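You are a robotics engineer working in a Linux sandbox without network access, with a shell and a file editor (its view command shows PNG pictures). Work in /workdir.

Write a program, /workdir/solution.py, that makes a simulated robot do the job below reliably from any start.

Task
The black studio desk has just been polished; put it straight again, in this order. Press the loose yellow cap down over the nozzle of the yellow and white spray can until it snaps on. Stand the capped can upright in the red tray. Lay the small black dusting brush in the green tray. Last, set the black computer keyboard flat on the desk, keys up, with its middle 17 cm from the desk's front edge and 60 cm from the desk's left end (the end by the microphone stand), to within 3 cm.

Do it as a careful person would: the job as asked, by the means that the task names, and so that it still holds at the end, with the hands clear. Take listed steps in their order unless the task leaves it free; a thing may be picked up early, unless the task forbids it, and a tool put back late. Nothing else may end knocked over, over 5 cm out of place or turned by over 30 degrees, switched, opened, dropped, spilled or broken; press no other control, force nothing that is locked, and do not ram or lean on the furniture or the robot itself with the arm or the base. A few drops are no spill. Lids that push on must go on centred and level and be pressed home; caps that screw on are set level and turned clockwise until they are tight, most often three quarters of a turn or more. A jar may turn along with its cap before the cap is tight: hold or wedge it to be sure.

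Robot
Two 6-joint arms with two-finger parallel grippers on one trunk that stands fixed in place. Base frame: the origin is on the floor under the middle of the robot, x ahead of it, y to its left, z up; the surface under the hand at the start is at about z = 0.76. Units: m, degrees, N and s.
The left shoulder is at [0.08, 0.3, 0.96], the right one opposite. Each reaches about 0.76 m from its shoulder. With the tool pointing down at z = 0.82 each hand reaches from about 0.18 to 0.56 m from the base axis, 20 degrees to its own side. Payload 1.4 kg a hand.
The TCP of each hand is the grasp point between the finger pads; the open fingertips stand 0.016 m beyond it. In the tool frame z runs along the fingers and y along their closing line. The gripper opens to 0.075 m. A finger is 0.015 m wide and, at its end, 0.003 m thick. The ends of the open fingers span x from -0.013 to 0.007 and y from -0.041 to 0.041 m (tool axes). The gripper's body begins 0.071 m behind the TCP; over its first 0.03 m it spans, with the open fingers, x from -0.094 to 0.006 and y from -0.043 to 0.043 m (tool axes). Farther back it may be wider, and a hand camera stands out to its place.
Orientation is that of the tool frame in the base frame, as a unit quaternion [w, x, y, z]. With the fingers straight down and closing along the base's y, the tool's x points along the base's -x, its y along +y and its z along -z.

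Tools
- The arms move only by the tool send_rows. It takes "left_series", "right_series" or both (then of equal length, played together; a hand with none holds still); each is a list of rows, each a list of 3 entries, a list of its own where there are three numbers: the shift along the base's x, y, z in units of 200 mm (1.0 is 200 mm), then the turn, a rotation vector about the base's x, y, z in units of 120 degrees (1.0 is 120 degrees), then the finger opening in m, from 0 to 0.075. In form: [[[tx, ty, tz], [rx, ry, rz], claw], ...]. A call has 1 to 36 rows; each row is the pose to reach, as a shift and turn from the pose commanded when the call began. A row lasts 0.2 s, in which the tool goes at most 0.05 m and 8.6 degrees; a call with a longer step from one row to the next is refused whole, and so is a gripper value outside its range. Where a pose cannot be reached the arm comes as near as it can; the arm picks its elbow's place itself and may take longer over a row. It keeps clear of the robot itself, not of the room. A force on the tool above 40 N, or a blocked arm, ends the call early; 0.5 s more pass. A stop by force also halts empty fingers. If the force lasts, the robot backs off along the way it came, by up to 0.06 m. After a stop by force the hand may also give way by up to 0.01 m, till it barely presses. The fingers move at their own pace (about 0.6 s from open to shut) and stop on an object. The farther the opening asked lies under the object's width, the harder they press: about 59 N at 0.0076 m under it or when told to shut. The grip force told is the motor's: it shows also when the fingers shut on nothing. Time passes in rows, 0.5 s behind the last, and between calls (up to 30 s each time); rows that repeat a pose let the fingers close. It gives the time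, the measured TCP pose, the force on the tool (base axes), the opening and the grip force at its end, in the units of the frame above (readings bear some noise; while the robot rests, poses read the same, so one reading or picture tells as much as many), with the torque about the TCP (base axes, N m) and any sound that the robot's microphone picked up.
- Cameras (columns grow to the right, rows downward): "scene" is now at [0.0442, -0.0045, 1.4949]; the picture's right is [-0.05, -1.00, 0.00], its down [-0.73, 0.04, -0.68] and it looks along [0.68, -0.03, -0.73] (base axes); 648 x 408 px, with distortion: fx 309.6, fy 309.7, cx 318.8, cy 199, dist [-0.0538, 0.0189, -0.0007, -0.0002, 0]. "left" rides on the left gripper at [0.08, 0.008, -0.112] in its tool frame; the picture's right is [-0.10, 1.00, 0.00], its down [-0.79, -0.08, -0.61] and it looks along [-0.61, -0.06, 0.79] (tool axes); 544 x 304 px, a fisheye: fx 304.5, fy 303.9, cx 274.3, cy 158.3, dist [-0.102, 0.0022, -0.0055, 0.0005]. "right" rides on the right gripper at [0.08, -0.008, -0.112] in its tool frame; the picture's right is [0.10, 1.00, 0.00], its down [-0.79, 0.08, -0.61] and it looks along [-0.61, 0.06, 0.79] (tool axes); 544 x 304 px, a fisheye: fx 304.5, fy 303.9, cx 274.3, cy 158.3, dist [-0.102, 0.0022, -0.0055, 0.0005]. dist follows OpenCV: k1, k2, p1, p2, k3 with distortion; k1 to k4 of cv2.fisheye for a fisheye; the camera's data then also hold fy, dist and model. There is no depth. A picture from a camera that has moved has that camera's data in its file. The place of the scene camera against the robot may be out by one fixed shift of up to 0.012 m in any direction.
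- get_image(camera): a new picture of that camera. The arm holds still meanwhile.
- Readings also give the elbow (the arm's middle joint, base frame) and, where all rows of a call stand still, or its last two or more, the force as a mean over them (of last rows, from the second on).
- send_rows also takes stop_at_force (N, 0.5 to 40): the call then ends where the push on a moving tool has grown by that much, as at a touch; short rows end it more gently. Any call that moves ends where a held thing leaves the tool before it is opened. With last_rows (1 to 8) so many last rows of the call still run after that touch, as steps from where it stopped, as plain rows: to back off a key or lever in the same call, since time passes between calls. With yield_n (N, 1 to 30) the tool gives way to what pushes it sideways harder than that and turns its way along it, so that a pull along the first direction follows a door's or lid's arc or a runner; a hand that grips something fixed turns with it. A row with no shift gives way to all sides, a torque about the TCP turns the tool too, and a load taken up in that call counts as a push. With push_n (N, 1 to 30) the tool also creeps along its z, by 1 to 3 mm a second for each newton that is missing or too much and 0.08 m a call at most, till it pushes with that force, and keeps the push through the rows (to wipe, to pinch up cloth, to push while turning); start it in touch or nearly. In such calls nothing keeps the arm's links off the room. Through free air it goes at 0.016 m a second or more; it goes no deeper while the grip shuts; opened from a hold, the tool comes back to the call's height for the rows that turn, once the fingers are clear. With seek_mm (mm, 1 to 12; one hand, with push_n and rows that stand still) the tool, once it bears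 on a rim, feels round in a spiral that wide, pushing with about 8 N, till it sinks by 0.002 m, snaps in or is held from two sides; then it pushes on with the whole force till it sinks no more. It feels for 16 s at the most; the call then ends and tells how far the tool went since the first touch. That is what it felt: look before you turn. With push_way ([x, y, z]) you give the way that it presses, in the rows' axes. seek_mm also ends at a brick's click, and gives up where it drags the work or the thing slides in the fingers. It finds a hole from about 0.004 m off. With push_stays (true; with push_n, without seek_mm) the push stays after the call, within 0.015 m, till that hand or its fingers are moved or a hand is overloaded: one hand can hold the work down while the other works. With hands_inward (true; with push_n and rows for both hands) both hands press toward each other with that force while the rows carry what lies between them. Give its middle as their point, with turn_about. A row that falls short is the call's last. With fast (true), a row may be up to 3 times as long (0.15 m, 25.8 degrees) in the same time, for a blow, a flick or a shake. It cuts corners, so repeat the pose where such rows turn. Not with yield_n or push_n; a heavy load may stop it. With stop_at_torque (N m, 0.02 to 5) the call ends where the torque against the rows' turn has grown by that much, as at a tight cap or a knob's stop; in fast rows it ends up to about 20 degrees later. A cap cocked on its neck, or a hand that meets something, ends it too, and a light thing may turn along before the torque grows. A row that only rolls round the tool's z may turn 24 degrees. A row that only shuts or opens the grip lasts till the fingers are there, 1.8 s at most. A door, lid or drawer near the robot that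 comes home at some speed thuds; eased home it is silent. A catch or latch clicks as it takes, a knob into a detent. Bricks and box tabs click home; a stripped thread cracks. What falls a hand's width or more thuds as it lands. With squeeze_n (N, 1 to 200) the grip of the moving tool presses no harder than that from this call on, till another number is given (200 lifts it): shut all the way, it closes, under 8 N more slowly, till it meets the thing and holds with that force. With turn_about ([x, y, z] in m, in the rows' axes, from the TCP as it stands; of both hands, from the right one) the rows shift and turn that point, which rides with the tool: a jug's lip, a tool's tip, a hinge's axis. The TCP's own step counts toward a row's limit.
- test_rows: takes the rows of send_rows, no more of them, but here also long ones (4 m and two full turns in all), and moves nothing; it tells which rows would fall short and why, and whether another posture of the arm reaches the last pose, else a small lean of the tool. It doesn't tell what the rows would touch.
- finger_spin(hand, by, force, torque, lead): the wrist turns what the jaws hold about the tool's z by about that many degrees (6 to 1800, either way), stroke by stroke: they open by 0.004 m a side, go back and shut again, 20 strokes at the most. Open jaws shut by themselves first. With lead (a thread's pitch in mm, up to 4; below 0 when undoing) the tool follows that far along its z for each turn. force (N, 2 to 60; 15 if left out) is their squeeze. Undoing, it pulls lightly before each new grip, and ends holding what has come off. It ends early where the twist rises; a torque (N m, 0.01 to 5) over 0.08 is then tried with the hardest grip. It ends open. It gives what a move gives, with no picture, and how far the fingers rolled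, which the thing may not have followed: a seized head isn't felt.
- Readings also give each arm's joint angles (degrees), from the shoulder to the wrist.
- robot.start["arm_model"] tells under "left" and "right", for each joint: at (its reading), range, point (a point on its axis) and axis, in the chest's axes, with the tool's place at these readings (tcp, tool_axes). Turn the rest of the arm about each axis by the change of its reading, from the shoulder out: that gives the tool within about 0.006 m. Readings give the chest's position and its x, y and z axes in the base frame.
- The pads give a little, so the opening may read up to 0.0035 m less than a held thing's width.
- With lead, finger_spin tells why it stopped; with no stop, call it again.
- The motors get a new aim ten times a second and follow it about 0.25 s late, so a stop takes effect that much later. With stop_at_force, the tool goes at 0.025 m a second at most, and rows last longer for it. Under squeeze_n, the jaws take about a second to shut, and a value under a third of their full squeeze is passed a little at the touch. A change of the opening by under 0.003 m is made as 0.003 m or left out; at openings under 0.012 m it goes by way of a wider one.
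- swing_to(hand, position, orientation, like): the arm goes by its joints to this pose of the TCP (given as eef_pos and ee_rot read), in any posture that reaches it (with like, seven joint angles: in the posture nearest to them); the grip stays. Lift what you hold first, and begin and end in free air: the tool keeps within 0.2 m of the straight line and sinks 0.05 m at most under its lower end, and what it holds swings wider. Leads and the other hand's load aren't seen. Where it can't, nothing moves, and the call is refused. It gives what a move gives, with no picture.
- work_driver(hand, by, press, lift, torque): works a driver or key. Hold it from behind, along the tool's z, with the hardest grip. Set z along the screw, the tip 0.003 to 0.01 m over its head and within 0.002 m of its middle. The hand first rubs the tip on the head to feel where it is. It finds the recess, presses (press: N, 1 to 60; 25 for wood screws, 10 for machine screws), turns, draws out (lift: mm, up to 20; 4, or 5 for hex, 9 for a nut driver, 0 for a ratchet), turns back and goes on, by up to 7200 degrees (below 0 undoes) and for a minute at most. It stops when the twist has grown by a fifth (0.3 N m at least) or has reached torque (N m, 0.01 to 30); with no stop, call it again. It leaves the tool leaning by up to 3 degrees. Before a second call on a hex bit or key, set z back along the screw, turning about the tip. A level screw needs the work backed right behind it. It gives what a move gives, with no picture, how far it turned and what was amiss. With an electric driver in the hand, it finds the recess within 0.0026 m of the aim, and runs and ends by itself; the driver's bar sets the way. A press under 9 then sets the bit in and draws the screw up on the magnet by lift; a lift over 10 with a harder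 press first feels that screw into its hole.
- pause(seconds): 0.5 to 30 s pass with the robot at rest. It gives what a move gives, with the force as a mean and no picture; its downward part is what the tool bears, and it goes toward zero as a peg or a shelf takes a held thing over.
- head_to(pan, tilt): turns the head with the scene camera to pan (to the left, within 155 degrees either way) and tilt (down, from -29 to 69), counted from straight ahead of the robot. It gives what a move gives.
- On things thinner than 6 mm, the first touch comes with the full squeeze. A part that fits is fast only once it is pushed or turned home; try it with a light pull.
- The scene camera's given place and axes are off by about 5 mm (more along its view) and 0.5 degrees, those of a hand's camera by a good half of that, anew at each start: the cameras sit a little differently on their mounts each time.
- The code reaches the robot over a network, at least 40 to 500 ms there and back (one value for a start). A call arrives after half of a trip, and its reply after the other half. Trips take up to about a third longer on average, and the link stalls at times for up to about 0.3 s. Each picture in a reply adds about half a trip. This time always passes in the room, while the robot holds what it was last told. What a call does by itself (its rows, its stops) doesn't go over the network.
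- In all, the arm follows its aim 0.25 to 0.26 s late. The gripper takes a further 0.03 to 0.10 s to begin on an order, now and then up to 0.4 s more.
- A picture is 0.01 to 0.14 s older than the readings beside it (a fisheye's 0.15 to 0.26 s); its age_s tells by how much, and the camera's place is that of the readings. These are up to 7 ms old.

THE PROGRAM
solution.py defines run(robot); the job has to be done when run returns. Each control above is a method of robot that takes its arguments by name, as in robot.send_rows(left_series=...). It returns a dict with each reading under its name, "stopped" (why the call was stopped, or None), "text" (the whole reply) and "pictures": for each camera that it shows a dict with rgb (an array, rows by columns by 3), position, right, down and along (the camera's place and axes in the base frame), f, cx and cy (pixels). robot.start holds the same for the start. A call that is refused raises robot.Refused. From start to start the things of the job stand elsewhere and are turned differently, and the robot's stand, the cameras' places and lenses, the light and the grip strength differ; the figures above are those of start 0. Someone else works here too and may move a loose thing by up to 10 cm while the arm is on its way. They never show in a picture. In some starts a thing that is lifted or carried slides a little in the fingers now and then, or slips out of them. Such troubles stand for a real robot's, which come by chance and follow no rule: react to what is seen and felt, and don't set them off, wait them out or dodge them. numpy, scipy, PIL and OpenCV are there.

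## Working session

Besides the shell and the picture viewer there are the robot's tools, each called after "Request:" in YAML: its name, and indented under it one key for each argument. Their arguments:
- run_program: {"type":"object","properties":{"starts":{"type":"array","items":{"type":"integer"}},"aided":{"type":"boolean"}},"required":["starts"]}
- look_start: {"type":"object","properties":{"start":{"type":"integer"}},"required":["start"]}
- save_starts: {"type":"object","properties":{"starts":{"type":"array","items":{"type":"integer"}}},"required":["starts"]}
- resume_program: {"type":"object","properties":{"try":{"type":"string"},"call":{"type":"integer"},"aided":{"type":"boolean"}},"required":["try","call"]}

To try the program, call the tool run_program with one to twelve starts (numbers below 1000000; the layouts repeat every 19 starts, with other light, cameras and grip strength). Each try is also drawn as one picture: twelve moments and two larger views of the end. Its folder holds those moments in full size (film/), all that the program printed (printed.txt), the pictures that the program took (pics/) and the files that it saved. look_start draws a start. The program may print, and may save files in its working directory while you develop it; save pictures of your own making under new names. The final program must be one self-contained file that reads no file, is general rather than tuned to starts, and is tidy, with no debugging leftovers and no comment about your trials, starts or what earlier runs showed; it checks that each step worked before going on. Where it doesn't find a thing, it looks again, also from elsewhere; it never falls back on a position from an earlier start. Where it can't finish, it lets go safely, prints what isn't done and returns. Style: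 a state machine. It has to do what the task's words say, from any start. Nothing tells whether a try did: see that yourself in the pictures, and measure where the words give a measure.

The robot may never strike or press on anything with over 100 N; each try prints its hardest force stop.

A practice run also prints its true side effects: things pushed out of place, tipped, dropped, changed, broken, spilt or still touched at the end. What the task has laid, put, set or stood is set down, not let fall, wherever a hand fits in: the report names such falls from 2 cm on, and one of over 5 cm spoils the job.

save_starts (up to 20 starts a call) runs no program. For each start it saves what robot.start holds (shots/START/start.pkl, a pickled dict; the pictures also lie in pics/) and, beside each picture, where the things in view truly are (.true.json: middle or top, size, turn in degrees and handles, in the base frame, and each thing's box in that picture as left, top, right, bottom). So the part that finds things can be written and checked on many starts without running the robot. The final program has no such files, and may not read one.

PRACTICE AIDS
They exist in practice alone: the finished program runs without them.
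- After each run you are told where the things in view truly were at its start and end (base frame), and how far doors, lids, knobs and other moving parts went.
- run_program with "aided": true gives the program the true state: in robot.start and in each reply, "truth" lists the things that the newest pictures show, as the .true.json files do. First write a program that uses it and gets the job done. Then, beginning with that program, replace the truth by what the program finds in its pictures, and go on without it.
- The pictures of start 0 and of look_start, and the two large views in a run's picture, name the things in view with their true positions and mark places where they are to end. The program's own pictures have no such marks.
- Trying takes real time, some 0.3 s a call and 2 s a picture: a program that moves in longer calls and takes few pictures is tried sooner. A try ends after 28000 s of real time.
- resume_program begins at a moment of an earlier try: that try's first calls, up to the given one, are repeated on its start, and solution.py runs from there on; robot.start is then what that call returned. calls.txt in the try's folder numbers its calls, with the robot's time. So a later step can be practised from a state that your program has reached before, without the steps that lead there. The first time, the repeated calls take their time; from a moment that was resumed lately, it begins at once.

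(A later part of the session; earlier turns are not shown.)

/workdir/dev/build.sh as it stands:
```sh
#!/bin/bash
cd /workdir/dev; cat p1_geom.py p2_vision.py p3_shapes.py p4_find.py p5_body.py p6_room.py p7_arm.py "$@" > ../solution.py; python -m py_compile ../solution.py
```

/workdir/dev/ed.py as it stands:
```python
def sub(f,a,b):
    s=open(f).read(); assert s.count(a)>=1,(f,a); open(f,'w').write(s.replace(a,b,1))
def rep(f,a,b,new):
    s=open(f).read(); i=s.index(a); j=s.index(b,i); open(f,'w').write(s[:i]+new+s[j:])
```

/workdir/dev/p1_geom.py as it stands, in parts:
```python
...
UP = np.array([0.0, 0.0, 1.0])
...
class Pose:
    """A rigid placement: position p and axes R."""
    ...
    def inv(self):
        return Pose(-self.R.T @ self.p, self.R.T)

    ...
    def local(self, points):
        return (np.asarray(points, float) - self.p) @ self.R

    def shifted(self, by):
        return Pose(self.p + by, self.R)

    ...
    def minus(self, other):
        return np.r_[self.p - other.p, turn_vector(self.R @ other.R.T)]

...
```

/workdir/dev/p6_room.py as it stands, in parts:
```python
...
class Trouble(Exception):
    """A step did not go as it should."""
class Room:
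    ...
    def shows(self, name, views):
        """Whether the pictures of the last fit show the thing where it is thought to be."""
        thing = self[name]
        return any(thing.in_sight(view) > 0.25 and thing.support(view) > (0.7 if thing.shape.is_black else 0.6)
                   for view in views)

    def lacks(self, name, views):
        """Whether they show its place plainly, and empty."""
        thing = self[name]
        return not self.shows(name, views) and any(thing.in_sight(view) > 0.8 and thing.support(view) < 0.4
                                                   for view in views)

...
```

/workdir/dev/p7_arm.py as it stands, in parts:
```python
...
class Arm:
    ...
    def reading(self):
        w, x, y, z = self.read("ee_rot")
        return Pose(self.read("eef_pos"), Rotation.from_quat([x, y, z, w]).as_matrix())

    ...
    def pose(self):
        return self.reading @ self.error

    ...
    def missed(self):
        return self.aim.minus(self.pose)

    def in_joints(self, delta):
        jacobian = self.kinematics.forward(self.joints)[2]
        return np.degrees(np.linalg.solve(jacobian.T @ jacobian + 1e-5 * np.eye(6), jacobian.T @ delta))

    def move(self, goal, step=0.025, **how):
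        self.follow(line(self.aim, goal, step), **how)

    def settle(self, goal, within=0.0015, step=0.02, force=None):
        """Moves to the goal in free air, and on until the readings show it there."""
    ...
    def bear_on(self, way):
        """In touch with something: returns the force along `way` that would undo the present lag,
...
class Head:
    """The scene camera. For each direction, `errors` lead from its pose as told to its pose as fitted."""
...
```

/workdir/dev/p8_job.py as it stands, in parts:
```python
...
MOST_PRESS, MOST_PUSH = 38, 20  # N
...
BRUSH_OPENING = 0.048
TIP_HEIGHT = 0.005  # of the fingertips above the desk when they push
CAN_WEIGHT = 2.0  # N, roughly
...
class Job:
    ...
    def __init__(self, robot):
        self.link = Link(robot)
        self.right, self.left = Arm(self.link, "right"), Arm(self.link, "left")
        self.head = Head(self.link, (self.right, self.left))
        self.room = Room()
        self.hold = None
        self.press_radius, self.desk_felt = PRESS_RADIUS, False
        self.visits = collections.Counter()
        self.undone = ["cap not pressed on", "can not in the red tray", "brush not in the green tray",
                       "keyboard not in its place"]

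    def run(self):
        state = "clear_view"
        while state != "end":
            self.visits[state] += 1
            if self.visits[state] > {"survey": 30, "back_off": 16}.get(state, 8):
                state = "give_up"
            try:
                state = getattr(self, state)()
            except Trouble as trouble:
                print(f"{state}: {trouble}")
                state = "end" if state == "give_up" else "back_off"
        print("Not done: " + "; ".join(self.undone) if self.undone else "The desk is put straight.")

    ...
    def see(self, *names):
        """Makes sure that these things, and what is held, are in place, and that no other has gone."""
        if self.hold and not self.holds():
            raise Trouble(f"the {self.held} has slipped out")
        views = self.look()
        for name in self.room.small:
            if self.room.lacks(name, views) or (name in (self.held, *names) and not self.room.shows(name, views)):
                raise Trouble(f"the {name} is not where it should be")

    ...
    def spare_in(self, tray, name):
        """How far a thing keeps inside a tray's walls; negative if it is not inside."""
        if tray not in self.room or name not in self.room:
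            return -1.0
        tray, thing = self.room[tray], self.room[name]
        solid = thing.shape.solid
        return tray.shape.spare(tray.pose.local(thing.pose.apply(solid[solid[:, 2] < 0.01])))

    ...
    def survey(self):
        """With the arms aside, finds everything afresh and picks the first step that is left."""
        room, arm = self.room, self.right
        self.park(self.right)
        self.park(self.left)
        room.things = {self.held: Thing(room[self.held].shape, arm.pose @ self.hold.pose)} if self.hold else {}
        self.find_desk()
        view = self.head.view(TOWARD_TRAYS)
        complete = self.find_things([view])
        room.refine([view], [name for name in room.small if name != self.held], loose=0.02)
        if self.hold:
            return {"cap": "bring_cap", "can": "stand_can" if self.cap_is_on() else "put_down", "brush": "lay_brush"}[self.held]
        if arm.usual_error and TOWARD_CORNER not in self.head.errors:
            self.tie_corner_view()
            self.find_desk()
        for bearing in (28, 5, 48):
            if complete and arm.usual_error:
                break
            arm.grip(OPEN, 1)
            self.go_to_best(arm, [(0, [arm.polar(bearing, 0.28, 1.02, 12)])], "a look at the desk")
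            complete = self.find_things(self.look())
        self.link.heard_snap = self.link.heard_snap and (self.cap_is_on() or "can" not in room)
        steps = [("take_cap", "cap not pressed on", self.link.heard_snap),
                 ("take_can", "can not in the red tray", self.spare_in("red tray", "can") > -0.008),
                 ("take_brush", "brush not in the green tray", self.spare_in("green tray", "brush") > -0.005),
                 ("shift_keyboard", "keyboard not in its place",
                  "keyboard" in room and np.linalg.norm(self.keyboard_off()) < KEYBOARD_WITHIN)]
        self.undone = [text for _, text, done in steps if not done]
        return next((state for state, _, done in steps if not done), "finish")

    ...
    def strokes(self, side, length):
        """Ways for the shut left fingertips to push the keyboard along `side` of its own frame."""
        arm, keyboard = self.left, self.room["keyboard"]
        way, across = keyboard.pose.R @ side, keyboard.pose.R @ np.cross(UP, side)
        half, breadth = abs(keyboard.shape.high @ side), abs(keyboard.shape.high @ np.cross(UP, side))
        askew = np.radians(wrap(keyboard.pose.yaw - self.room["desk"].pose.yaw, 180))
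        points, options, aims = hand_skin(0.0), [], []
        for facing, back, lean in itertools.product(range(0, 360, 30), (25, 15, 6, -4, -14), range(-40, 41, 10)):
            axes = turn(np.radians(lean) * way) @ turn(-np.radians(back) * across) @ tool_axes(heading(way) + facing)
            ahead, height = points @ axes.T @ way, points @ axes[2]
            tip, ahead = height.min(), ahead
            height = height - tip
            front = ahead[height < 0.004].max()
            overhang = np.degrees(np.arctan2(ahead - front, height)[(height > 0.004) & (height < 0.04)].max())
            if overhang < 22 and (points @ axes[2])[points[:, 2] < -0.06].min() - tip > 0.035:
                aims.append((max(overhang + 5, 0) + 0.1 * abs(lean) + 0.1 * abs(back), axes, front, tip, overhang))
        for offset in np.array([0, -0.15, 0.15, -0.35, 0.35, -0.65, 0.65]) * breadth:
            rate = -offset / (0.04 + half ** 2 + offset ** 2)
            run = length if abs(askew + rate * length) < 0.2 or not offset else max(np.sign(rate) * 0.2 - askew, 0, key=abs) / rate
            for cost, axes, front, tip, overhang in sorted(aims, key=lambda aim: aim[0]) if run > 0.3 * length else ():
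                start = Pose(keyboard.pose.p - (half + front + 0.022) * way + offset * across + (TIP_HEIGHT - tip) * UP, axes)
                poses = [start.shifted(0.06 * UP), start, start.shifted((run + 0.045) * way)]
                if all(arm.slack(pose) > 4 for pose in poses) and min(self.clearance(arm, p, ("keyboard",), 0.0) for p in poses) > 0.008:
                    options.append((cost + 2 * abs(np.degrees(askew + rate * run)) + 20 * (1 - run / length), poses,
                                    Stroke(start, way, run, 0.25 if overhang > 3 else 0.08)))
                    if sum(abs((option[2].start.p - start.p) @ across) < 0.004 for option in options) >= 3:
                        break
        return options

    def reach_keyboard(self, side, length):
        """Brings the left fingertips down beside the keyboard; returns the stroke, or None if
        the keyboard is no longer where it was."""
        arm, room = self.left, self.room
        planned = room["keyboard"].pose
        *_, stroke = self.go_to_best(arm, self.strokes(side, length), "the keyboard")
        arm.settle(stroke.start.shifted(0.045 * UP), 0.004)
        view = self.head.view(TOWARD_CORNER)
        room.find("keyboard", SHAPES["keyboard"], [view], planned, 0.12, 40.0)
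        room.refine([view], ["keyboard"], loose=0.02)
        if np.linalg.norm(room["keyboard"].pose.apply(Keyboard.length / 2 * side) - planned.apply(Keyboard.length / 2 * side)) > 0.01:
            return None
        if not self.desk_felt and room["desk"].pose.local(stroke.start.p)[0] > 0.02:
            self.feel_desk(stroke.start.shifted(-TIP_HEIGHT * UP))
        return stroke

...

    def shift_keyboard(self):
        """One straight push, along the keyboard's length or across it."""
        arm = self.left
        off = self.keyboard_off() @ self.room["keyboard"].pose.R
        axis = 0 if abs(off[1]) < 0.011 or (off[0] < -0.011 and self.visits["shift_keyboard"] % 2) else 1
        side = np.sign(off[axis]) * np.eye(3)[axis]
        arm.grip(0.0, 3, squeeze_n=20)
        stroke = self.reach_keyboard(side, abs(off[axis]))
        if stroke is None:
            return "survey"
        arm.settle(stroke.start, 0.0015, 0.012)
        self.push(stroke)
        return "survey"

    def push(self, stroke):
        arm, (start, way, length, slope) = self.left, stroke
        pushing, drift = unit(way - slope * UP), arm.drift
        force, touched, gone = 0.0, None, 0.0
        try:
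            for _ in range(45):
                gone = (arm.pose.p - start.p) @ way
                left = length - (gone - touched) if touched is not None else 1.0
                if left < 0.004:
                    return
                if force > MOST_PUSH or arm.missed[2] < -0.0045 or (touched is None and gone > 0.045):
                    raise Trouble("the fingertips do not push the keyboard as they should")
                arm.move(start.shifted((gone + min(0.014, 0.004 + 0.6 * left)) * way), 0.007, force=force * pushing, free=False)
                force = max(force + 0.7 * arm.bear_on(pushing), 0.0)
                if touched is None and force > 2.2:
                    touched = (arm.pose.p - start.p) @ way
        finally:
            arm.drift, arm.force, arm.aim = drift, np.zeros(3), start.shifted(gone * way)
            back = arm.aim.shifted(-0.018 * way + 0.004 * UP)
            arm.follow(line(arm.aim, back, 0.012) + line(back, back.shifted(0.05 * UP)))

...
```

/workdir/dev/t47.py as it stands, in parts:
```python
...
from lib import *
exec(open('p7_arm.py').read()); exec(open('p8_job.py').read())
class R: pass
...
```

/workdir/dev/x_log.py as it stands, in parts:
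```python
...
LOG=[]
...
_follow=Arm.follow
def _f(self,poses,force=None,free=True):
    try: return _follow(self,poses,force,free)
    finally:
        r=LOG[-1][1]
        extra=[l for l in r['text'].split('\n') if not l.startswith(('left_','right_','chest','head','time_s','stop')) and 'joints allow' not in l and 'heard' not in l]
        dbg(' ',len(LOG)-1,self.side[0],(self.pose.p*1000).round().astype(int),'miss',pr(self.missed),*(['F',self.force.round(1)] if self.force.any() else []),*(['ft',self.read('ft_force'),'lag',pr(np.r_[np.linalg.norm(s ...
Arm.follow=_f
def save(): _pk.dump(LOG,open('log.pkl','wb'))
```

```bash
cd /workdir/dev; d=../runs/018_start5; sed 's/  */ /g; s/\[ /[/g; s/ \]/]/g; s/\. / /g; s/\.\]/]/g' $d/log.txt | awk '/== take_cap/{c++} c>=2' | grep -v '^ L\|^ S' | cut -c1-90 | sed -n 1,75p
```

```text
== take_cap 51 t 67.1
 53 r [331 -59 848] miss [4.3 1.3 2.7 0.1 -0.2 0.4] w74.5
 57 r [335 -63 857] miss [-1.4 3.3 0.9 0.5 0 0.1] w74.5
 58 r [346 -51 817] miss [-1.3 0.5 1 0.2 -0.1 0.1] w74.5
 61 r [348 -50 820] miss [-4.3 -0.1 -2.4 -0.5 0 0.3] w74.5
 62 r [351 -42 789] miss [0.9 -1 0.7 -0 -0.1 -0.3] w74.5
 66 r [352 -42 833] miss [-0.2 -1.7 -3.2 0.1 0.3 0.2] w52.1
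== bring_cap 69 t 90.8
 70 r [306 -227 997] miss [3.2 0.8 -0.6 -0 -0.1 -0.3] w52.1
 73 r [370 -211 991] miss [-3.4 -0.4 4.6 0.1 0 -0.1] w52.1
 74 r [367 -211 998] miss [-0.2 -0.2 -2.1 -0 0.1 -0.1] w52.1
 77 r [365 -211 967] miss [2.8 0 -0.4 -0.2 0.1 0.4] w55.7
 78 r [367 -211 961] miss [0.1 0.2 5.9 0.1 -0.7 -0.1] w55.7
 79 r [369 -210 969] miss [-1.3 -0.3 -2.2 -0.1 0.2 -0.1] w55.7
== seat_cap 80 t 104.7
 82 r [363 -212 958] miss [3.9 1.9 2.8 0.2 -0.9 0.1] w55.7
 83 r [367 -211 960] miss [0.7 0.5 1.1 0.3 -0 -0] w55.7
 84 r [367 -211 950] miss [0.7 0.1 1.2 0.1 -0.7 0] F [-0 -0 -2] w55.7
== press_cap 87 t 109.4
 88 r [367 -212 952] miss [0.5 0.1 -0.4 0.1 -0.2 -0.1] F [-0 -0 -4] ft [1.9, 0.3, 3.9] lag
 89 r [366 -212 951] miss [0.9 0.1 0.1 0 -0.1 0] F [-0 -0 -6] ft [1.3, 0.3, 7.1] lag [19.9
 90 r [366 -212 950] miss [0.8 0.4 0.9 0.2 -0.6 -0.1] F [-0 -0 -8] ft [-2.6, -0.7, 6.0] la
 91 r [366 -211 951] miss [1.3 -0.1 0.7 0.2 -0.4 -0] F [-0 -0 -10] ft [3.6, -0.4, 9.9] lag
 92 r [366 -212 950] miss [1.4 0.9 1.1 0.1 -0.2 0.1] F [-0 -0 -12] ft [2.4, 1.6, 12.5] lag
 93 r [366 -212 950] miss [1.4 0.9 1.8 0.2 -0.7 -0.1] F [-0 -0 -14] ft [-1.4, -0.9, 11.9] 
 94 r [365 -212 949] miss [2 1 2.1 0.1 -0.2 0.1] F [-0 -0 -16] ft [1.8, 0.0, 16.5] lag [52
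 95 r [365 -212 948] miss [2.4 0.6 3.1 0.3 -1.1 -0.1] F [-0 -0 -18] ft [-1.0, -1.1, 15.8] 
 96 r [364 -212 948] miss [3.2 0.6 3 0.2 -0.7 -0.1] F [-0 -0 -20] ft [1.2, -0.3, 18.8] lag
 97 r [364 -212 948] miss [3.1 0.6 3.1 0.4 -1 -0] F [-0 -0 -22] ft [-0.7, -0.1, 17.1] lag 
 ** 98 ['heard: snap']
 98 r [363 -212 946] miss [4.1 0.7 5.2 0.3 -1.2 -0.1] F [-0 -0 -24] ft [2.5, -0.2, 20.0] l
 99 r [366 -211 949] miss [1.2 -0.3 0.5 0.2 -0.5 -0] F [-0 -0 -14.4] ft [1.0, -0.2, 10.1] 
 100 r [366 -211 950] miss [1 -0.6 -0.8 0.1 -0.2 -0.1] F [-0 -0 -7.2] ft [3.7, -0.5, 8.5] 
 101 r [367 -211 950] miss [0.4 -0.7 -1.1 -0.1 0 -0.1] w55.7
== lift_can 104 t 127.1
 104 r [371 -210 965] miss [-3.8 -0.9 -1.1 -0.1 0.6 0] F [0 0 2] w55.7
 105 r [368 -211 966] miss [-1.3 -0.4 -1.7 -0.3 0.3 -0] F [0 0 2] w55.7
 108 r [365 -211 994] miss [0.3 -0.2 2 -0.2 -0.2 -0.2] F [0 0 2] w55.7
== stand_can 109 t 133.2
 110 r [484 -174 992] miss [1.4 0.8 3.5 0.4 -0.3 0.1] F [0 0 2] w55.7
 113 r [486 -171 989] miss [-1.4 -2.7 -5 -0 0.6 -0.1] F [0 0 2] w55.7
 114 r [485 -173 986] miss [-0.4 -0.8 -2.5 -0.1 0.3 0.1] F [0 0 2] w55.7
 117 r [484 -175 982] miss [0.2 0.3 1.6 0 -0.3 -0.2] F [0 0 2] w55.7
 120 r [484 -174 966] miss [0 0.2 2.4 -0.1 -0.1 0.2] F [0 0 2] w55.7
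 121 r [485 -174 957] miss [-0.9 -0.5 -1.6 -0.1 -0 0.2] F [0 0 2] w55.7
 122 r [482 -175 952] miss [2 0.8 -0.5 0.3 -0.6 0.2] F [-0 -0 -3] w55.7
 123 r [482 -175 953] miss [-0.5 0.1 -1.1 -0.1 0.1 -0] w55.7
 125 r [462 -187 1006] miss [2.9 0.7 2 0.2 -0.7 0] w74.5
== survey 126 t 151.2
 127 r [321 -450 1003] miss [-1.5 0.5 -2.8 0.2 0.2 -0.2] w74.5
== take_brush 132 t 160.1
 134 r [292 -113 821] miss [0.4 -0.2 0.8 -0.4 0 0.4] w48.2
 137 r [313 -121 838] miss [-2.3 -0.1 -3 -0 0.4 -0.4] w48.2
 138 r [321 -129 812] miss [1 1.6 0.7 0.2 0.1 0.2] w48.2
 141 r [319 -126 819] miss [0 -0.1 0.5 -0.1 -0.2 -0.1] w48.2
 142 r [334 -136 787] miss [1.7 0 0.1 0.1 -0.2 -0] w48.2
 146 r [334 -135 829] miss [0.6 0.6 2.1 0.2 -0.5 -0] w27.7
== lay_brush 149 t 182.8
 150 r [430 -293 831] miss [-0.4 2.2 -1.4 0.3 0 0.2] w27.7
 153 r [436 -291 809] miss [-1.3 -1.7 0.9 -0.1 -0.1 0.2] w27.7
 154 r [437 -292 810] miss [-1.3 -0.6 -0.1 -0.2 0 -0.2] w27.7
 157 r [433 -294 812] miss [1.5 -0.8 -0.1 0 0.1 -0.1] w27.7
 160 r [433 -294 796] miss [1.2 -0.4 0.8 -0.2 -0.4 -0] w27.7
 161 r [437 -296 787] miss [-2.9 1.4 -2.9 0.2 0.9 0] w27.7
 162 r [438 -294 786] miss [-3.3 -0.2 -5.5 0.2 1.3 0.2] F [-0 -0 -3] w27.7
 163 r [439 -295 787] miss [-1.7 0.4 -1.5 0 0.6 0.3] w27.4
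 165 r [413 -299 841] miss [-2.2 -0 -2.2 0.4 0.7 0] w47.6
== survey 166 t 202.6
 167 r [322 -450 1002] miss [-1.6 0.4 -1.6 0.1 0.3 0.3] w47.6
 174 r [310 -170 1018] miss [-2.1 1.2 1.9 -0.5 -0.2 0.1] w74.5
== shift_keyboard 177 t 218.2
 179 l [391 679 846] miss [-0.1 -5.1 -4.1 -1.1 0.4 -0.3] w0.0
 180 l [389 672 823] miss [1.2 1.9 4.3 0.9 -0.5 0.1] w0.0
 183 l [390 674 791] miss [0.6 0.1 2.4 0.1 0.1 0.1] w0.0
 184 l [389 670 782] miss [1.3 4.1 7.6 0.6 -0.2 0.1] w0.0
```

```bash
cd /workdir/dev; python - <<'E'
from ed import *
rep('p8_job.py','''        if not self.desk_felt and room''','''    def shift_keyboard''','''        over_desk = room["desk"].pose.local(stroke.start.p)[0] > 0.02
        if not self.desk_felt and over_desk and np.hypot(*(stroke.start.p - arm.base)[:2]) > 0.3:
            self.feel_desk(stroke.start.shifted(-TIP_HEIGHT * UP))
        return stroke

    def feel_desk(self, touching):
        """Lowers the left fingertips lightly onto the desk, which they should meet at this pose,
        and corrects the hand's height by what is found."""
        arm = self.left
        arm.settle(touching.shifted(0.012 * UP), 0.003, 0.012)
        arm.move(touching.shifted(-0.009 * UP), 0.004, force=-3 * UP, free=False)
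        above = arm.pose.p[2] - touching.p[2]
        if abs(above + 0.002) < 0.01:
            arm.error, self.desk_felt = arm.reading.inv() @ arm.pose.shifted(-above * UP), True
        arm.aim = arm.pose
        arm.move(touching.shifted(0.012 * UP), force=(0, 0, 0))

''')
rep('p8_job.py','''        force, touched, gone = 0.0, None, 0.0''','''        finally:''','''        force, touched, gone, gained = 0.0, None, 0.0, 0.0
        try:
            for _ in range(60):
                left = 1.0 if touched is None else length - (gone - touched)
                if left < 0.005:
                    return
                if force > MOST_PUSH or arm.missed[2] < -0.007 or (touched is None and gone > 0.045):
                    raise Trouble("the fingertips do not push the keyboard as they should")
                sliding = touched is not None and gained > 0.004
                ahead = min(0.012 if sliding else 0.007, 0.003 + 0.6 * left)
                arm.move(start.shifted((gone + ahead) * way), 0.007, force=force * pushing, free=False)
                gained = (arm.pose.p - start.p) @ way - gone
                gone += gained
                force = max(force + 0.7 * arm.bear_on(pushing), force + 1.0 if gained < 0.001 else 0.0)
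                if touched is None and force > 2.2:
                    touched = min(gone, 0.027)
''')
sub('p8_job.py','TIP_HEIGHT = 0.005','TIP_HEIGHT = 0.004')
sub('p8_job.py','''        self.head = Head(''','''        self.left.error = Pose([0, 0, 0.003])  # errs on the high side till the desk has been felt
        self.head = Head(''')
sub('p8_job.py','''{"survey": 30, "back_off": 16}''','''{"survey": 40, "back_off": 20, "shift_keyboard": 12}''')
sub('p8_job.py','''            tip, ahead = height.min(), ahead
''','''            tip = height.min()
''')
sub('p8_job.py','''self.spare_in("green tray", "brush") > -0.005''','''self.spare_in("green tray", "brush") > -0.004''')
sub('p8_job.py','''        for name in self.room.small:
            if self.room.lacks(name, views) or (name in (self.held, *names) and not self.room.shows(name, views)):''','''        if self.hold and self.room[self.held].shape.is_round:
            names += (self.held,)
        for name in self.room.small:
            if self.room.lacks(name, views) or (name in names and not self.room.shows(name, views)):''')
sub('x_log.py','''def _f(self,poses,force=None,free=True):
    try: return _follow(self,poses,force,free)
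    finally:
''','''MOVES=[]
def _f(self,poses,force=None,free=True):
    q0=self.joints
    try: return _follow(self,poses,force,free)
    finally:
        MOVES.append(dict(i=len(LOG)-1,side=self.side,free=free,n=len(poses),q0=q0,q=self.joints,lag=self.in_joints(self.command.minus(self.reading)),short=self.in_joints(self.missed),way=self.way,friction=self.friction,force=self.force,width=self.width))
''')
sub('x_log.py',"def save(): _pk.dump(LOG,open('log.pkl','wb'))","def save(): _pk.dump(LOG,open('log.pkl','wb')); _pk.dump(MOVES,open('moves.pkl','wb'))")
E
./build.sh p8_job.py x_log.py x_dbg.py; df -h /workdir | tail -1; du -sh ../runs
```

```text
/dev/vda        252G  2.7G   79G   4% /
1.2G	../runs
```

Request:
run_program:
  starts: [6,9,10,12,14,18]

```text
start 6: the program ran to its end; ended at 402 s after 419 calls; force stops 0; side effects: none; picture: runs/021_start6/film.png
truly, at the start (base frame, m): furniture polish can middle [0.503, -0.048, 0.857], turned -139.0 degrees; reject tray top [0.48, -0.18, 0.763], turned -90.0 degrees; dusting brush middle [0.316, -0.153, 0.777], turned 160.0 degrees; tested tray top [0.43, -0.3, 0.763], turned 0.0 degrees; computer keyboard middle [0.319, 0.378, 0.768], turned -91.0 degrees; studio desk middle [0.66, -0.572, 0.384], turned -90.0 degrees; print key middle [0.37, 0.293, 0.784], slid to -0.0 (shut 0.0, open 0.004); f twelve key middle [0.37, 0.317, 0.784], slid to -0.0 (shut 0.0, open 0.004); scroll key middle [0.37, 0.274, 0.784], slid to -0.0 (shut 0.0, open 0.004); f eleven key middle [0.37, 0.335, 0.784], slid to -0.0 (shut 0.0, open 0.004); pause key middle [0.369, 0.256, 0.784], slid to -0.0 (shut 0.0, open 0.004); insert key middle [0.345, 0.293, 0.784], slid to -0.0 (shut 0.0, open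 0.004); home key middle [0.345, 0.275, 0.784], slid to -0.0 (shut 0.0, open 0.004); backspace key middle [0.346, 0.326, 0.784], slid to -0.0 (shut 0.0, open 0.004); f ten key middle [0.371, 0.354, 0.784], slid to -0.0 (shut 0.0, open 0.004); page up key middle [0.345, 0.256, 0.784], slid to -0.0 (shut 0.0, open 0.004)
truly, at the end (base frame, m): furniture polish can middle [0.483, -0.179, 0.86], turned -138.0 degrees; reject tray top [0.48, -0.18, 0.763], turned -90.0 degrees; dusting brush middle [0.43, -0.301, 0.78], turned 179.0 degrees; tested tray top [0.438, -0.3, 0.763], turned -1.0 degrees; computer keyboard middle [0.316, 0.265, 0.768], turned -89.0 degrees; studio desk middle [0.66, -0.572, 0.384], turned -90.0 degrees; microfiber cloth middle [0.368, -0.502, 0.763], its own corners [[0.258, -0.409, 0.763], [0.274, -0.606, 0.763], [0.471, -0.591, 0.766], [0.456, -0.395, 0.763]], 100% lying open; metronome weight middle [0.51, -0.575, 0.902], slid to 0.04 (shut 0.0, open 0.075); metronome rod middle [0.51, -0.575, 0.877], turned to 0.0 degrees (shut 0.0, open 22.0); tested tray middle [0.438, -0.3, 0.772], turned -1.0 degrees; lid middle [0.483, -0.179, 0.953], turned -98.0 degrees; metronome middle [0.549, -0.575, 0.86], turned -90.0 degrees; control key middle [0.265, 0.463, 0.784], slid to -0.0 (shut 0.0, open 0.004); system key middle [0.266, 0.439, 0.784], slid to -0.0 (shut 0.0, open 0.004); shift key middle [0.284, 0.454, 0.784], slid to -0.0 (shut 0.0, open 0.004); alt key middle [0.266, 0.416, 0.784], slid to -0.0 (shut 0.0, open 0.004)
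truly, parts that move: print key slides from 0 (shut) to 4 (open) mm: -0 at the start, -0 to -0 on the way, -0 at the end; f twelve key slides from 0 (shut) to 4 (open) mm: -0 at the start, -0 to -0 on the way, -0 at the end; scroll key slides from 0 (shut) to 4 (open) mm: -0 at the start, -0 to -0 on the way, -0 at the end; f eleven key slides from 0 (shut) to 4 (open) mm: -0 at the start, -0 to -0 on the way, -0 at the end; pause key slides from 0 (shut) to 4 (open) mm: -0 at the start, -0 to -0 on the way, -0 at the end; insert key slides from 0 (shut) to 4 (open) mm: -0 at the start, -0 to -0 on the way, -0 at the end; home key slides from 0 (shut) to 4 (open) mm: -0 at the start, -0 to -0 on the way, -0 at the end; backspace key slides from 0 (shut) to 4 (open) mm: -0 at the start, -0 to -0 on the way, -0 at the end
lay_brush: the right arm stopped: stopped in row 9 (right hand): the held thing left the tool; the commanded pose is now the measured one
shift_keyboard: no clear way to the keyboard
shift_keyboard: no clear way to the keyboard
shift_keyboard: no clear way to the keyboard
shift_keyboard: no clear way to the keyboard
shift_keyboard: no clear way to the keyboard
shift_keyboard: no clear way to the keyboard
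shift_keyboard: no clear way to the keyboard
shift_keyboard: no clear way to the keyboard
shift_keyboard: no clear way to the keyboard
shift_keyboard: no clear way to the keyboard
shift_keyboard: no clear way to the keyboard
Not done: keyboard not in its place

start 9: the program ran to its end; ended at 516 s after 328 calls; force stops 0; side effects: none; picture: runs/021_start9/film.png
truly, at the start (base frame, m): furniture polish can middle [0.554, -0.055, 0.857], turned 60.0 degrees; reject tray top [0.53, -0.18, 0.763], turned -90.0 degrees; dusting brush middle [0.404, -0.182, 0.777], turned -52.0 degrees; tested tray top [0.48, -0.3, 0.763], turned 0.0 degrees; computer keyboard middle [0.367, 0.354, 0.768], turned -91.0 degrees; studio desk middle [0.71, -0.572, 0.384], turned -90.0 degrees; backspace key middle [0.394, 0.302, 0.784], slid to -0.0 (shut 0.0, open 0.004); f eleven key middle [0.418, 0.311, 0.784], slid to -0.0 (shut 0.0, open 0.004); backslash key middle [0.375, 0.298, 0.784], slid to -0.0 (shut 0.0, open 0.004); f twelve key middle [0.418, 0.293, 0.784], slid to -0.0 (shut 0.0, open 0.004); equals key middle [0.394, 0.33, 0.784], slid to -0.0 (shut 0.0, open 0.004); close bracket key middle [0.375, 0.321, 0.784], slid to -0.0 (shut 0.0, open 0.004); f ten key middle [0.419, 0.33, 0.784], slid to -0.0 (shut 0.0, open 0.004); insert key middle [0.393, 0.269, 0.784], slid to -0.0 (shut 0.0, open 0.004); print key middle [0.418, 0.269, 0.784], slid to -0.0 (shut 0.0, open 0.004); enter key middle [0.356, 0.305, 0.784], slid to -0.0 (shut 0.0, open 0.004)
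truly, at the end (base frame, m): furniture polish can middle [0.531, -0.18, 0.86], turned 65.0 degrees; reject tray top [0.53, -0.18, 0.763], turned -90.0 degrees; dusting brush middle [0.484, -0.304, 0.78], turned -4.0 degrees; tested tray top [0.48, -0.3, 0.763], turned 0.0 degrees; computer keyboard middle [0.466, 0.252, 0.768], turned -88.0 degrees; studio desk middle [0.71, -0.572, 0.384], turned -90.0 degrees; microfiber cloth middle [0.418, -0.502, 0.763], its own corners [[0.308, -0.409, 0.763], [0.324, -0.606, 0.763], [0.521, -0.591, 0.766], [0.506, -0.395, 0.763]], 100% lying open; metronome weight middle [0.56, -0.575, 0.902], slid to 0.04 (shut 0.0, open 0.075); metronome rod middle [0.56, -0.575, 0.877], turned to 0.0 degrees (shut 0.0, open 22.0); tested tray middle [0.48, -0.3, 0.772], turned 0.0 degrees; lid middle [0.531, -0.18, 0.953], turned -96.0 degrees; metronome middle [0.599, -0.575, 0.86], turned -90.0 degrees; wireless mouse middle [0.62, -0.35, 0.779], turned -90.0 degrees; metronome winding key middle [0.61, -0.646, 0.79], turned to 0.0 degrees (shut 0.0, open 360.0); reject tray middle [0.53, -0.18, 0.772], turned -90.0 degrees; control key middle [0.41, 0.449, 0.784], slid to -0.0 (shut 0.0, open 0.004)
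truly, parts that move: backspace key slides from 0 (shut) to 4 (open) mm: -0 at the start, -0 to -0 on the way, -0 at the end; f eleven key slides from 0 (shut) to 4 (open) mm: -0 at the start, -0 to -0 on the way, -0 at the end; backslash key slides from 0 (shut) to 4 (open) mm: -0 at the start, -0 to -0 on the way, -0 at the end; f twelve key slides from 0 (shut) to 4 (open) mm: -0 at the start, -0 to -0 on the way, -0 at the end; equals key slides from 0 (shut) to 4 (open) mm: -0 at the start, -0 to -0 on the way, -0 at the end; close bracket key slides from 0 (shut) to 4 (open) mm: -0 at the start, -0 to -0 on the way, -0 at the end; f ten key slides from 0 (shut) to 4 (open) mm: -0 at the start, -0 to -0 on the way, -0 at the end; insert key slides from 0 (shut) to 4 (open) mm: -0 at the start, -0 to -0 on the way, -0 at the end
The desk is put straight.

start 10: the program ran to its end; ended at 344 s after 354 calls; force stops 0; side effects: none; picture: runs/021_start10/film.png
truly, at the start (base frame, m): furniture polish can middle [0.433, -0.151, 0.857], turned -131.0 degrees; reject tray top [0.53, -0.18, 0.763], turned -90.0 degrees; dusting brush middle [0.352, -0.282, 0.777], turned -157.0 degrees; tested tray top [0.48, -0.3, 0.763], turned 0.0 degrees; computer keyboard middle [0.355, 0.22, 0.768], turned -91.0 degrees; studio desk middle [0.71, -0.572, 0.384], turned -90.0 degrees; f five key middle [0.408, 0.299, 0.784], slid to -0.0 (shut 0.0, open 0.004); six key middle [0.384, 0.308, 0.784], slid to -0.0 (shut 0.0, open 0.004); seven key middle [0.383, 0.29, 0.784], slid to -0.0 (shut 0.0, open 0.004); f six key middle [0.408, 0.28, 0.784], slid to -0.0 (shut 0.0, open 0.004); f four key middle [0.408, 0.327, 0.784], slid to -0.0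 (shut 0.0, open 0.004); five key middle [0.384, 0.327, 0.784], slid to -0.0 (shut 0.0, open 0.004); eight key middle [0.383, 0.271, 0.784], slid to -0.0 (shut 0.0, open 0.004); y key middle [0.365, 0.299, 0.784], slid to -0.0 (shut 0.0, open 0.004); t key middle [0.365, 0.318, 0.784], slid to -0.0 (shut 0.0, open 0.004); u key middle [0.364, 0.281, 0.784], slid to -0.0 (shut 0.0, open 0.004)
truly, at the end (base frame, m): furniture polish can middle [0.531, -0.18, 0.86], turned -123.0 degrees; reject tray top [0.53, -0.18, 0.763], turned -90.0 degrees; dusting brush middle [0.482, -0.303, 0.78], turned 178.0 degrees; tested tray top [0.48, -0.3, 0.763], turned 0.0 degrees; computer keyboard middle [0.355, 0.22, 0.768], turned -91.0 degrees; studio desk middle [0.71, -0.572, 0.384], turned -90.0 degrees; microfiber cloth middle [0.418, -0.502, 0.763], its own corners [[0.308, -0.409, 0.763], [0.324, -0.606, 0.763], [0.521, -0.591, 0.766], [0.506, -0.395, 0.763]], 100% lying open; metronome weight middle [0.56, -0.575, 0.902], slid to 0.04 (shut 0.0, open 0.075); metronome rod middle [0.56, -0.575, 0.877], turned to 0.0 degrees (shut 0.0, open 22.0); tested tray middle [0.48, -0.3, 0.772], turned 0.0 degrees; lid middle [0.531, -0.18, 0.953], turned -67.0 degrees; metronome middle [0.599, -0.575, 0.86], turned -90.0 degrees; control key middle [0.31, 0.419, 0.784], slid to -0.0 (shut 0.0, open 0.004); system key middle [0.31, 0.396, 0.784], slid to -0.0 (shut 0.0, open 0.004); shift key middle [0.329, 0.41, 0.784], slid to -0.0 (shut 0.0, open 0.004); alt key middle [0.31, 0.373, 0.784], slid to -0.0 (shut 0.0, open 0.004)
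truly, parts that move: f five key slides from 0 (shut) to 4 (open) mm: -0 at the start, -0 to -0 on the way, -0 at the end; six key slides from 0 (shut) to 4 (open) mm: -0 at the start, -0 to -0 on the way, -0 at the end; seven key slides from 0 (shut) to 4 (open) mm: -0 at the start, -0 to -0 on the way, -0 at the end; f six key slides from 0 (shut) to 4 (open) mm: -0 at the start, -0 to -0 on the way, -0 at the end; f four key slides from 0 (shut) to 4 (open) mm: -0 at the start, -0 to -0 on the way, -0 at the end; five key slides from 0 (shut) to 4 (open) mm: -0 at the start, -0 to -0 on the way, -0 at the end; eight key slides from 0 (shut) to 4 (open) mm: -0 at the start, -0 to -0 on the way, -0 at the end; y key slides from 0 (shut) to 4 (open) mm: -0 at the start, -0 to -0 on the way, -0 at the end
take_cap: no clear way to the cap
take_brush: the brush is not where it should be
shift_keyboard: no clear way to the keyboard
shift_keyboard: no clear way to the keyboard
shift_keyboard: no clear way to the keyboard
shift_keyboard: no clear way to the keyboard
shift_keyboard: no clear way to the keyboard
shift_keyboard: no clear way to the keyboard
shift_keyboard: no clear way to the keyboard
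shift_keyboard: no clear way to the keyboard
shift_keyboard: no clear way to the keyboard
shift_keyboard: no clear way to the keyboard
shift_keyboard: no clear way to the keyboard
shift_keyboard: no clear way to the keyboard
Not done: keyboard not in its place

start 12: the program ran to its end; ended at 408 s after 290 calls; force stops 0; side effects: none; picture: runs/021_start12/film.png
truly, at the start (base frame, m): furniture polish can middle [0.503, 0.024, 0.857], turned -138.0 degrees; reject tray top [0.53, -0.13, 0.763], turned -90.0 degrees; dusting brush middle [0.382, -0.099, 0.777], turned -132.0 degrees; tested tray top [0.48, -0.25, 0.763], turned 0.0 degrees; computer keyboard middle [0.369, 0.373, 0.768], turned -91.0 degrees; studio desk middle [0.71, -0.522, 0.384], turned -90.0 degrees; insert key middle [0.395, 0.288, 0.784], slid to -0.0 (shut 0.0, open 0.004); backspace key middle [0.396, 0.321, 0.784], slid to -0.0 (shut 0.0, open 0.004); delete key middle [0.376, 0.289, 0.784], slid to -0.0 (shut 0.0, open 0.004); print key middle [0.42, 0.288, 0.784], slid to -0.0 (shut 0.0, open 0.004); f twelve key middle [0.42, 0.312, 0.784], slid to -0.0 (shut 0.0, open 0.004); backslash key middle [0.377, 0.317, 0.784], slid to -0.0 (shut 0.0, open 0.004); home key middle [0.395, 0.27, 0.784], slid to -0.0 (shut 0.0, open 0.004); end key middle [0.376, 0.27, 0.784], slid to -0.0 (shut 0.0, open 0.004); scroll key middle [0.42, 0.269, 0.784], slid to -0.0 (shut 0.0, open 0.004); f eleven key middle [0.42, 0.33, 0.784], slid to -0.0 (shut 0.0, open 0.004)
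truly, at the end (base frame, m): furniture polish can middle [0.529, -0.133, 0.86], turned -138.0 degrees; reject tray top [0.53, -0.13, 0.763], turned -90.0 degrees; dusting brush middle [0.483, -0.247, 0.78], turned -177.0 degrees; tested tray top [0.48, -0.25, 0.763], turned 0.0 degrees; computer keyboard middle [0.464, 0.303, 0.768], turned -89.0 degrees; studio desk middle [0.71, -0.522, 0.384], turned -90.0 degrees; microfiber cloth middle [0.418, -0.452, 0.763], its own corners [[0.308, -0.359, 0.763], [0.324, -0.556, 0.763], [0.521, -0.541, 0.766], [0.506, -0.345, 0.763]], 100% lying open; metronome weight middle [0.56, -0.525, 0.902], slid to 0.04 (shut 0.0, open 0.075); metronome rod middle [0.56, -0.525, 0.877], turned to 0.0 degrees (shut 0.0, open 22.0); metronome middle [0.599, -0.525, 0.86], turned -90.0 degrees; tested tray middle [0.48, -0.25, 0.772], turned 0.0 degrees; lid middle [0.529, -0.133, 0.953], turned -107.0 degrees; metronome winding key middle [0.61, -0.596, 0.79], turned to 0.0 degrees (shut 0.0, open 360.0); wireless mouse middle [0.62, -0.3, 0.779], turned -90.0 degrees; control key middle [0.411, 0.5, 0.784], slid to -0.0 (shut 0.0, open 0.004); system key middle [0.412, 0.477, 0.784], slid to -0.0 (shut 0.0, open 0.004)
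truly, parts that move: insert key slides from 0 (shut) to 4 (open) mm: -0 at the start, -0 to -0 on the way, -0 at the end; backspace key slides from 0 (shut) to 4 (open) mm: -0 at the start, -0 to -0 on the way, -0 at the end; delete key slides from 0 (shut) to 4 (open) mm: -0 at the start, -0 to -0 on the way, -0 at the end; print key slides from 0 (shut) to 4 (open) mm: -0 at the start, -0 to -0 on the way, -0 at the end; f twelve key slides from 0 (shut) to 4 (open) mm: -0 at the start, -0 to -0 on the way, -0 at the end; backslash key slides from 0 (shut) to 4 (open) mm: -0 at the start, -0 to -0 on the way, -0 at the end; home key slides from 0 (shut) to 4 (open) mm: -0 at the start, -0 to -0 on the way, -0 at the end; end key slides from 0 (shut) to 4 (open) mm: -0 at the start, -0 to -0 on the way, -0 at the end
shift_keyboard: the left arm stopped: out of reach
shift_keyboard: the left arm stopped: out of reach
shift_keyboard: the left arm stopped: out of reach
shift_keyboard: the left arm stopped: out of reach
The desk is put straight.

start 14: the program ran to its end; ended at 348 s after 236 calls; force stops 0; side effects: none; picture: runs/021_start14/film.png
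truly, at the start (base frame, m): furniture polish can middle [0.493, -0.048, 0.857], turned 85.0 degrees; reject tray top [0.53, -0.18, 0.763], turned -90.0 degrees; dusting brush middle [0.339, -0.297, 0.777], turned 37.0 degrees; tested tray top [0.48, -0.3, 0.763], turned 0.0 degrees; computer keyboard middle [0.368, 0.332, 0.768], turned -91.0 degrees; studio desk middle [0.71, -0.572, 0.384], turned -90.0 degrees; equals key middle [0.395, 0.308, 0.784], slid to -0.0 (shut 0.0, open 0.004); backspace key middle [0.395, 0.28, 0.784], slid to -0.0 (shut 0.0, open 0.004); close bracket key middle [0.376, 0.299, 0.784], slid to -0.0 (shut 0.0, open 0.004); f ten key middle [0.42, 0.308, 0.784], slid to -0.0 (shut 0.0, open 0.004); f eleven key middle [0.419, 0.289, 0.784], slid to -0.0 (shut 0.0, open 0.004); minus key middle [0.395, 0.327, 0.784], slid to -0.0 (shut 0.0, open 0.004); open bracket key middle [0.376, 0.318, 0.784], slid to -0.0 (shut 0.0, open 0.004); backslash key middle [0.376, 0.276, 0.784], slid to -0.0 (shut 0.0, open 0.004); f nine key middle [0.42, 0.327, 0.784], slid to -0.0 (shut 0.0, open 0.004); f twelve key middle [0.419, 0.271, 0.784], slid to -0.0 (shut 0.0, open 0.004)
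truly, at the end (base frame, m): furniture polish can middle [0.531, -0.183, 0.86], turned 84.0 degrees; reject tray top [0.53, -0.18, 0.763], turned -90.0 degrees; dusting brush middle [0.485, -0.302, 0.78], turned -2.0 degrees; tested tray top [0.48, -0.3, 0.763], turned 0.0 degrees; computer keyboard middle [0.469, 0.257, 0.768], turned -87.0 degrees; studio desk middle [0.71, -0.572, 0.384], turned -90.0 degrees; microfiber cloth middle [0.418, -0.502, 0.763], its own corners [[0.308, -0.409, 0.763], [0.324, -0.606, 0.763], [0.521, -0.591, 0.766], [0.506, -0.395, 0.763]], 100% lying open; metronome weight middle [0.56, -0.575, 0.902], slid to 0.04 (shut 0.0, open 0.075); metronome rod middle [0.56, -0.575, 0.877], turned to 0.0 degrees (shut 0.0, open 22.0); tested tray middle [0.48, -0.3, 0.772], turned 0.0 degrees; lid middle [0.531, -0.183, 0.953], turned -95.0 degrees; metronome middle [0.599, -0.575, 0.86], turned -90.0 degrees; wireless mouse middle [0.62, -0.35, 0.779], turned -90.0 degrees; metronome winding key middle [0.61, -0.646, 0.79], turned to 0.0 degrees (shut 0.0, open 360.0); reject tray middle [0.53, -0.18, 0.772], turned -90.0 degrees; control key middle [0.412, 0.453, 0.784], slid to -0.0 (shut 0.0, open 0.004)
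truly, parts that move: equals key slides from 0 (shut) to 4 (open) mm: -0 at the start, -0 to -0 on the way, -0 at the end; backspace key slides from 0 (shut) to 4 (open) mm: -0 at the start, -0 to -0 on the way, -0 at the end; close bracket key slides from 0 (shut) to 4 (open) mm: -0 at the start, -0 to -0 on the way, -0 at the end; f ten key slides from 0 (shut) to 4 (open) mm: -0 at the start, -0 to -0 on the way, -0 at the end; f eleven key slides from 0 (shut) to 4 (open) mm: -0 at the start, -0 to -0 on the way, -0 at the end; minus key slides from 0 (shut) to 4 (open) mm: -0 at the start, -0 to -0 on the way, -0 at the end; open bracket key slides from 0 (shut) to 4 (open) mm: -0 at the start, -0 to -0 on the way, -0 at the end; backslash key slides from 0 (shut) to 4 (open) mm: -0 at the start, -0 to -0 on the way, -0 at the end
The desk is put straight.

start 18: the program ran to its end; ended at 490 s after 383 calls; force stops 0; side effects: none; picture: runs/021_start18/film.png
truly, at the start (base frame, m): furniture polish can middle [0.553, -0.06, 0.857], turned 116.0 degrees; reject tray top [0.53, -0.23, 0.763], turned -90.0 degrees; dusting brush middle [0.398, -0.26, 0.777], turned 159.0 degrees; tested tray top [0.48, -0.35, 0.763], turned 0.0 degrees; computer keyboard middle [0.366, 0.203, 0.768], turned -91.0 degrees; studio desk middle [0.71, -0.622, 0.384], turned -90.0 degrees; five key middle [0.395, 0.31, 0.784], slid to -0.0 (shut 0.0, open 0.004); six key middle [0.395, 0.291, 0.784], slid to -0.0 (shut 0.0, open 0.004); t key middle [0.376, 0.301, 0.784], slid to -0.0 (shut 0.0, open 0.004); f four key middle [0.419, 0.31, 0.784], slid to -0.0 (shut 0.0, open 0.004); r key middle [0.376, 0.32, 0.784], slid to -0.0 (shut 0.0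, open 0.004); four key middle [0.395, 0.329, 0.784], slid to -0.0 (shut 0.0, open 0.004); y key middle [0.376, 0.282, 0.784], slid to -0.0 (shut 0.0, open 0.004); seven key middle [0.394, 0.273, 0.784], slid to -0.0 (shut 0.0, open 0.004); f five key middle [0.419, 0.282, 0.784], slid to -0.0 (shut 0.0, open 0.004); f three key middle [0.42, 0.328, 0.784], slid to -0.0 (shut 0.0, open 0.004)
truly, at the end (base frame, m): furniture polish can middle [0.533, -0.231, 0.86], turned 113.0 degrees; reject tray top [0.53, -0.23, 0.763], turned -90.0 degrees; dusting brush middle [0.483, -0.353, 0.78], turned 179.0 degrees; tested tray top [0.48, -0.35, 0.763], turned 0.0 degrees; computer keyboard middle [0.366, 0.203, 0.768], turned -91.0 degrees; studio desk middle [0.71, -0.622, 0.384], turned -90.0 degrees; microfiber cloth middle [0.418, -0.552, 0.763], its own corners [[0.308, -0.459, 0.763], [0.324, -0.656, 0.763], [0.521, -0.641, 0.766], [0.506, -0.445, 0.763]], 100% lying open; tested tray middle [0.48, -0.35, 0.772], turned 0.0 degrees; lid middle [0.533, -0.231, 0.953], turned -98.0 degrees; metronome rod middle [0.56, -0.625, 0.877], turned to 0.0 degrees (shut 0.0, open 22.0); metronome middle [0.599, -0.625, 0.86], turned -90.0 degrees; control key middle [0.321, 0.402, 0.784], slid to -0.0 (shut 0.0, open 0.004); wireless mouse middle [0.62, -0.4, 0.779], turned -90.0 degrees; reject tray middle [0.53, -0.23, 0.772], turned -90.0 degrees; system key middle [0.321, 0.379, 0.784], slid to -0.0 (shut 0.0, open 0.004); shift key middle [0.34, 0.393, 0.784], slid to -0.0 (shut 0.0, open 0.004)
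truly, parts that move: five key slides from 0 (shut) to 4 (open) mm: -0 at the start, -0 to -0 on the way, -0 at the end; six key slides from 0 (shut) to 4 (open) mm: -0 at the start, -0 to -0 on the way, -0 at the end; t key slides from 0 (shut) to 4 (open) mm: -0 at the start, -0 to -0 on the way, -0 at the end; f four key slides from 0 (shut) to 4 (open) mm: -0 at the start, -0 to -0 on the way, -0 at the end; r key slides from 0 (shut) to 4 (open) mm: -0 at the start, -0 to -0 on the way, -0 at the end; four key slides from 0 (shut) to 4 (open) mm: -0 at the start, -0 to -0 on the way, -0 at the end; y key slides from 0 (shut) to 4 (open) mm: -0 at the start, -0 to -0 on the way, -0 at the end; seven key slides from 0 (shut) to 4 (open) mm: -0 at the start, -0 to -0 on the way, -0 at the end
stand_can: the red tray is not where it should be
take_brush: the brush is not where it should be
shift_keyboard: no clear way to the keyboard
shift_keyboard: no clear way to the keyboard
shift_keyboard: no clear way to the keyboard
shift_keyboard: no clear way to the keyboard
shift_keyboard: no clear way to the keyboard
shift_keyboard: no clear way to the keyboard
shift_keyboard: no clear way to the keyboard
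shift_keyboard: no clear way to the keyboard
shift_keyboard: no clear way to the keyboard
shift_keyboard: no clear way to the keyboard
shift_keyboard: no clear way to the keyboard
shift_keyboard: no clear way to the keyboard
Not done: keyboard not in its place
```

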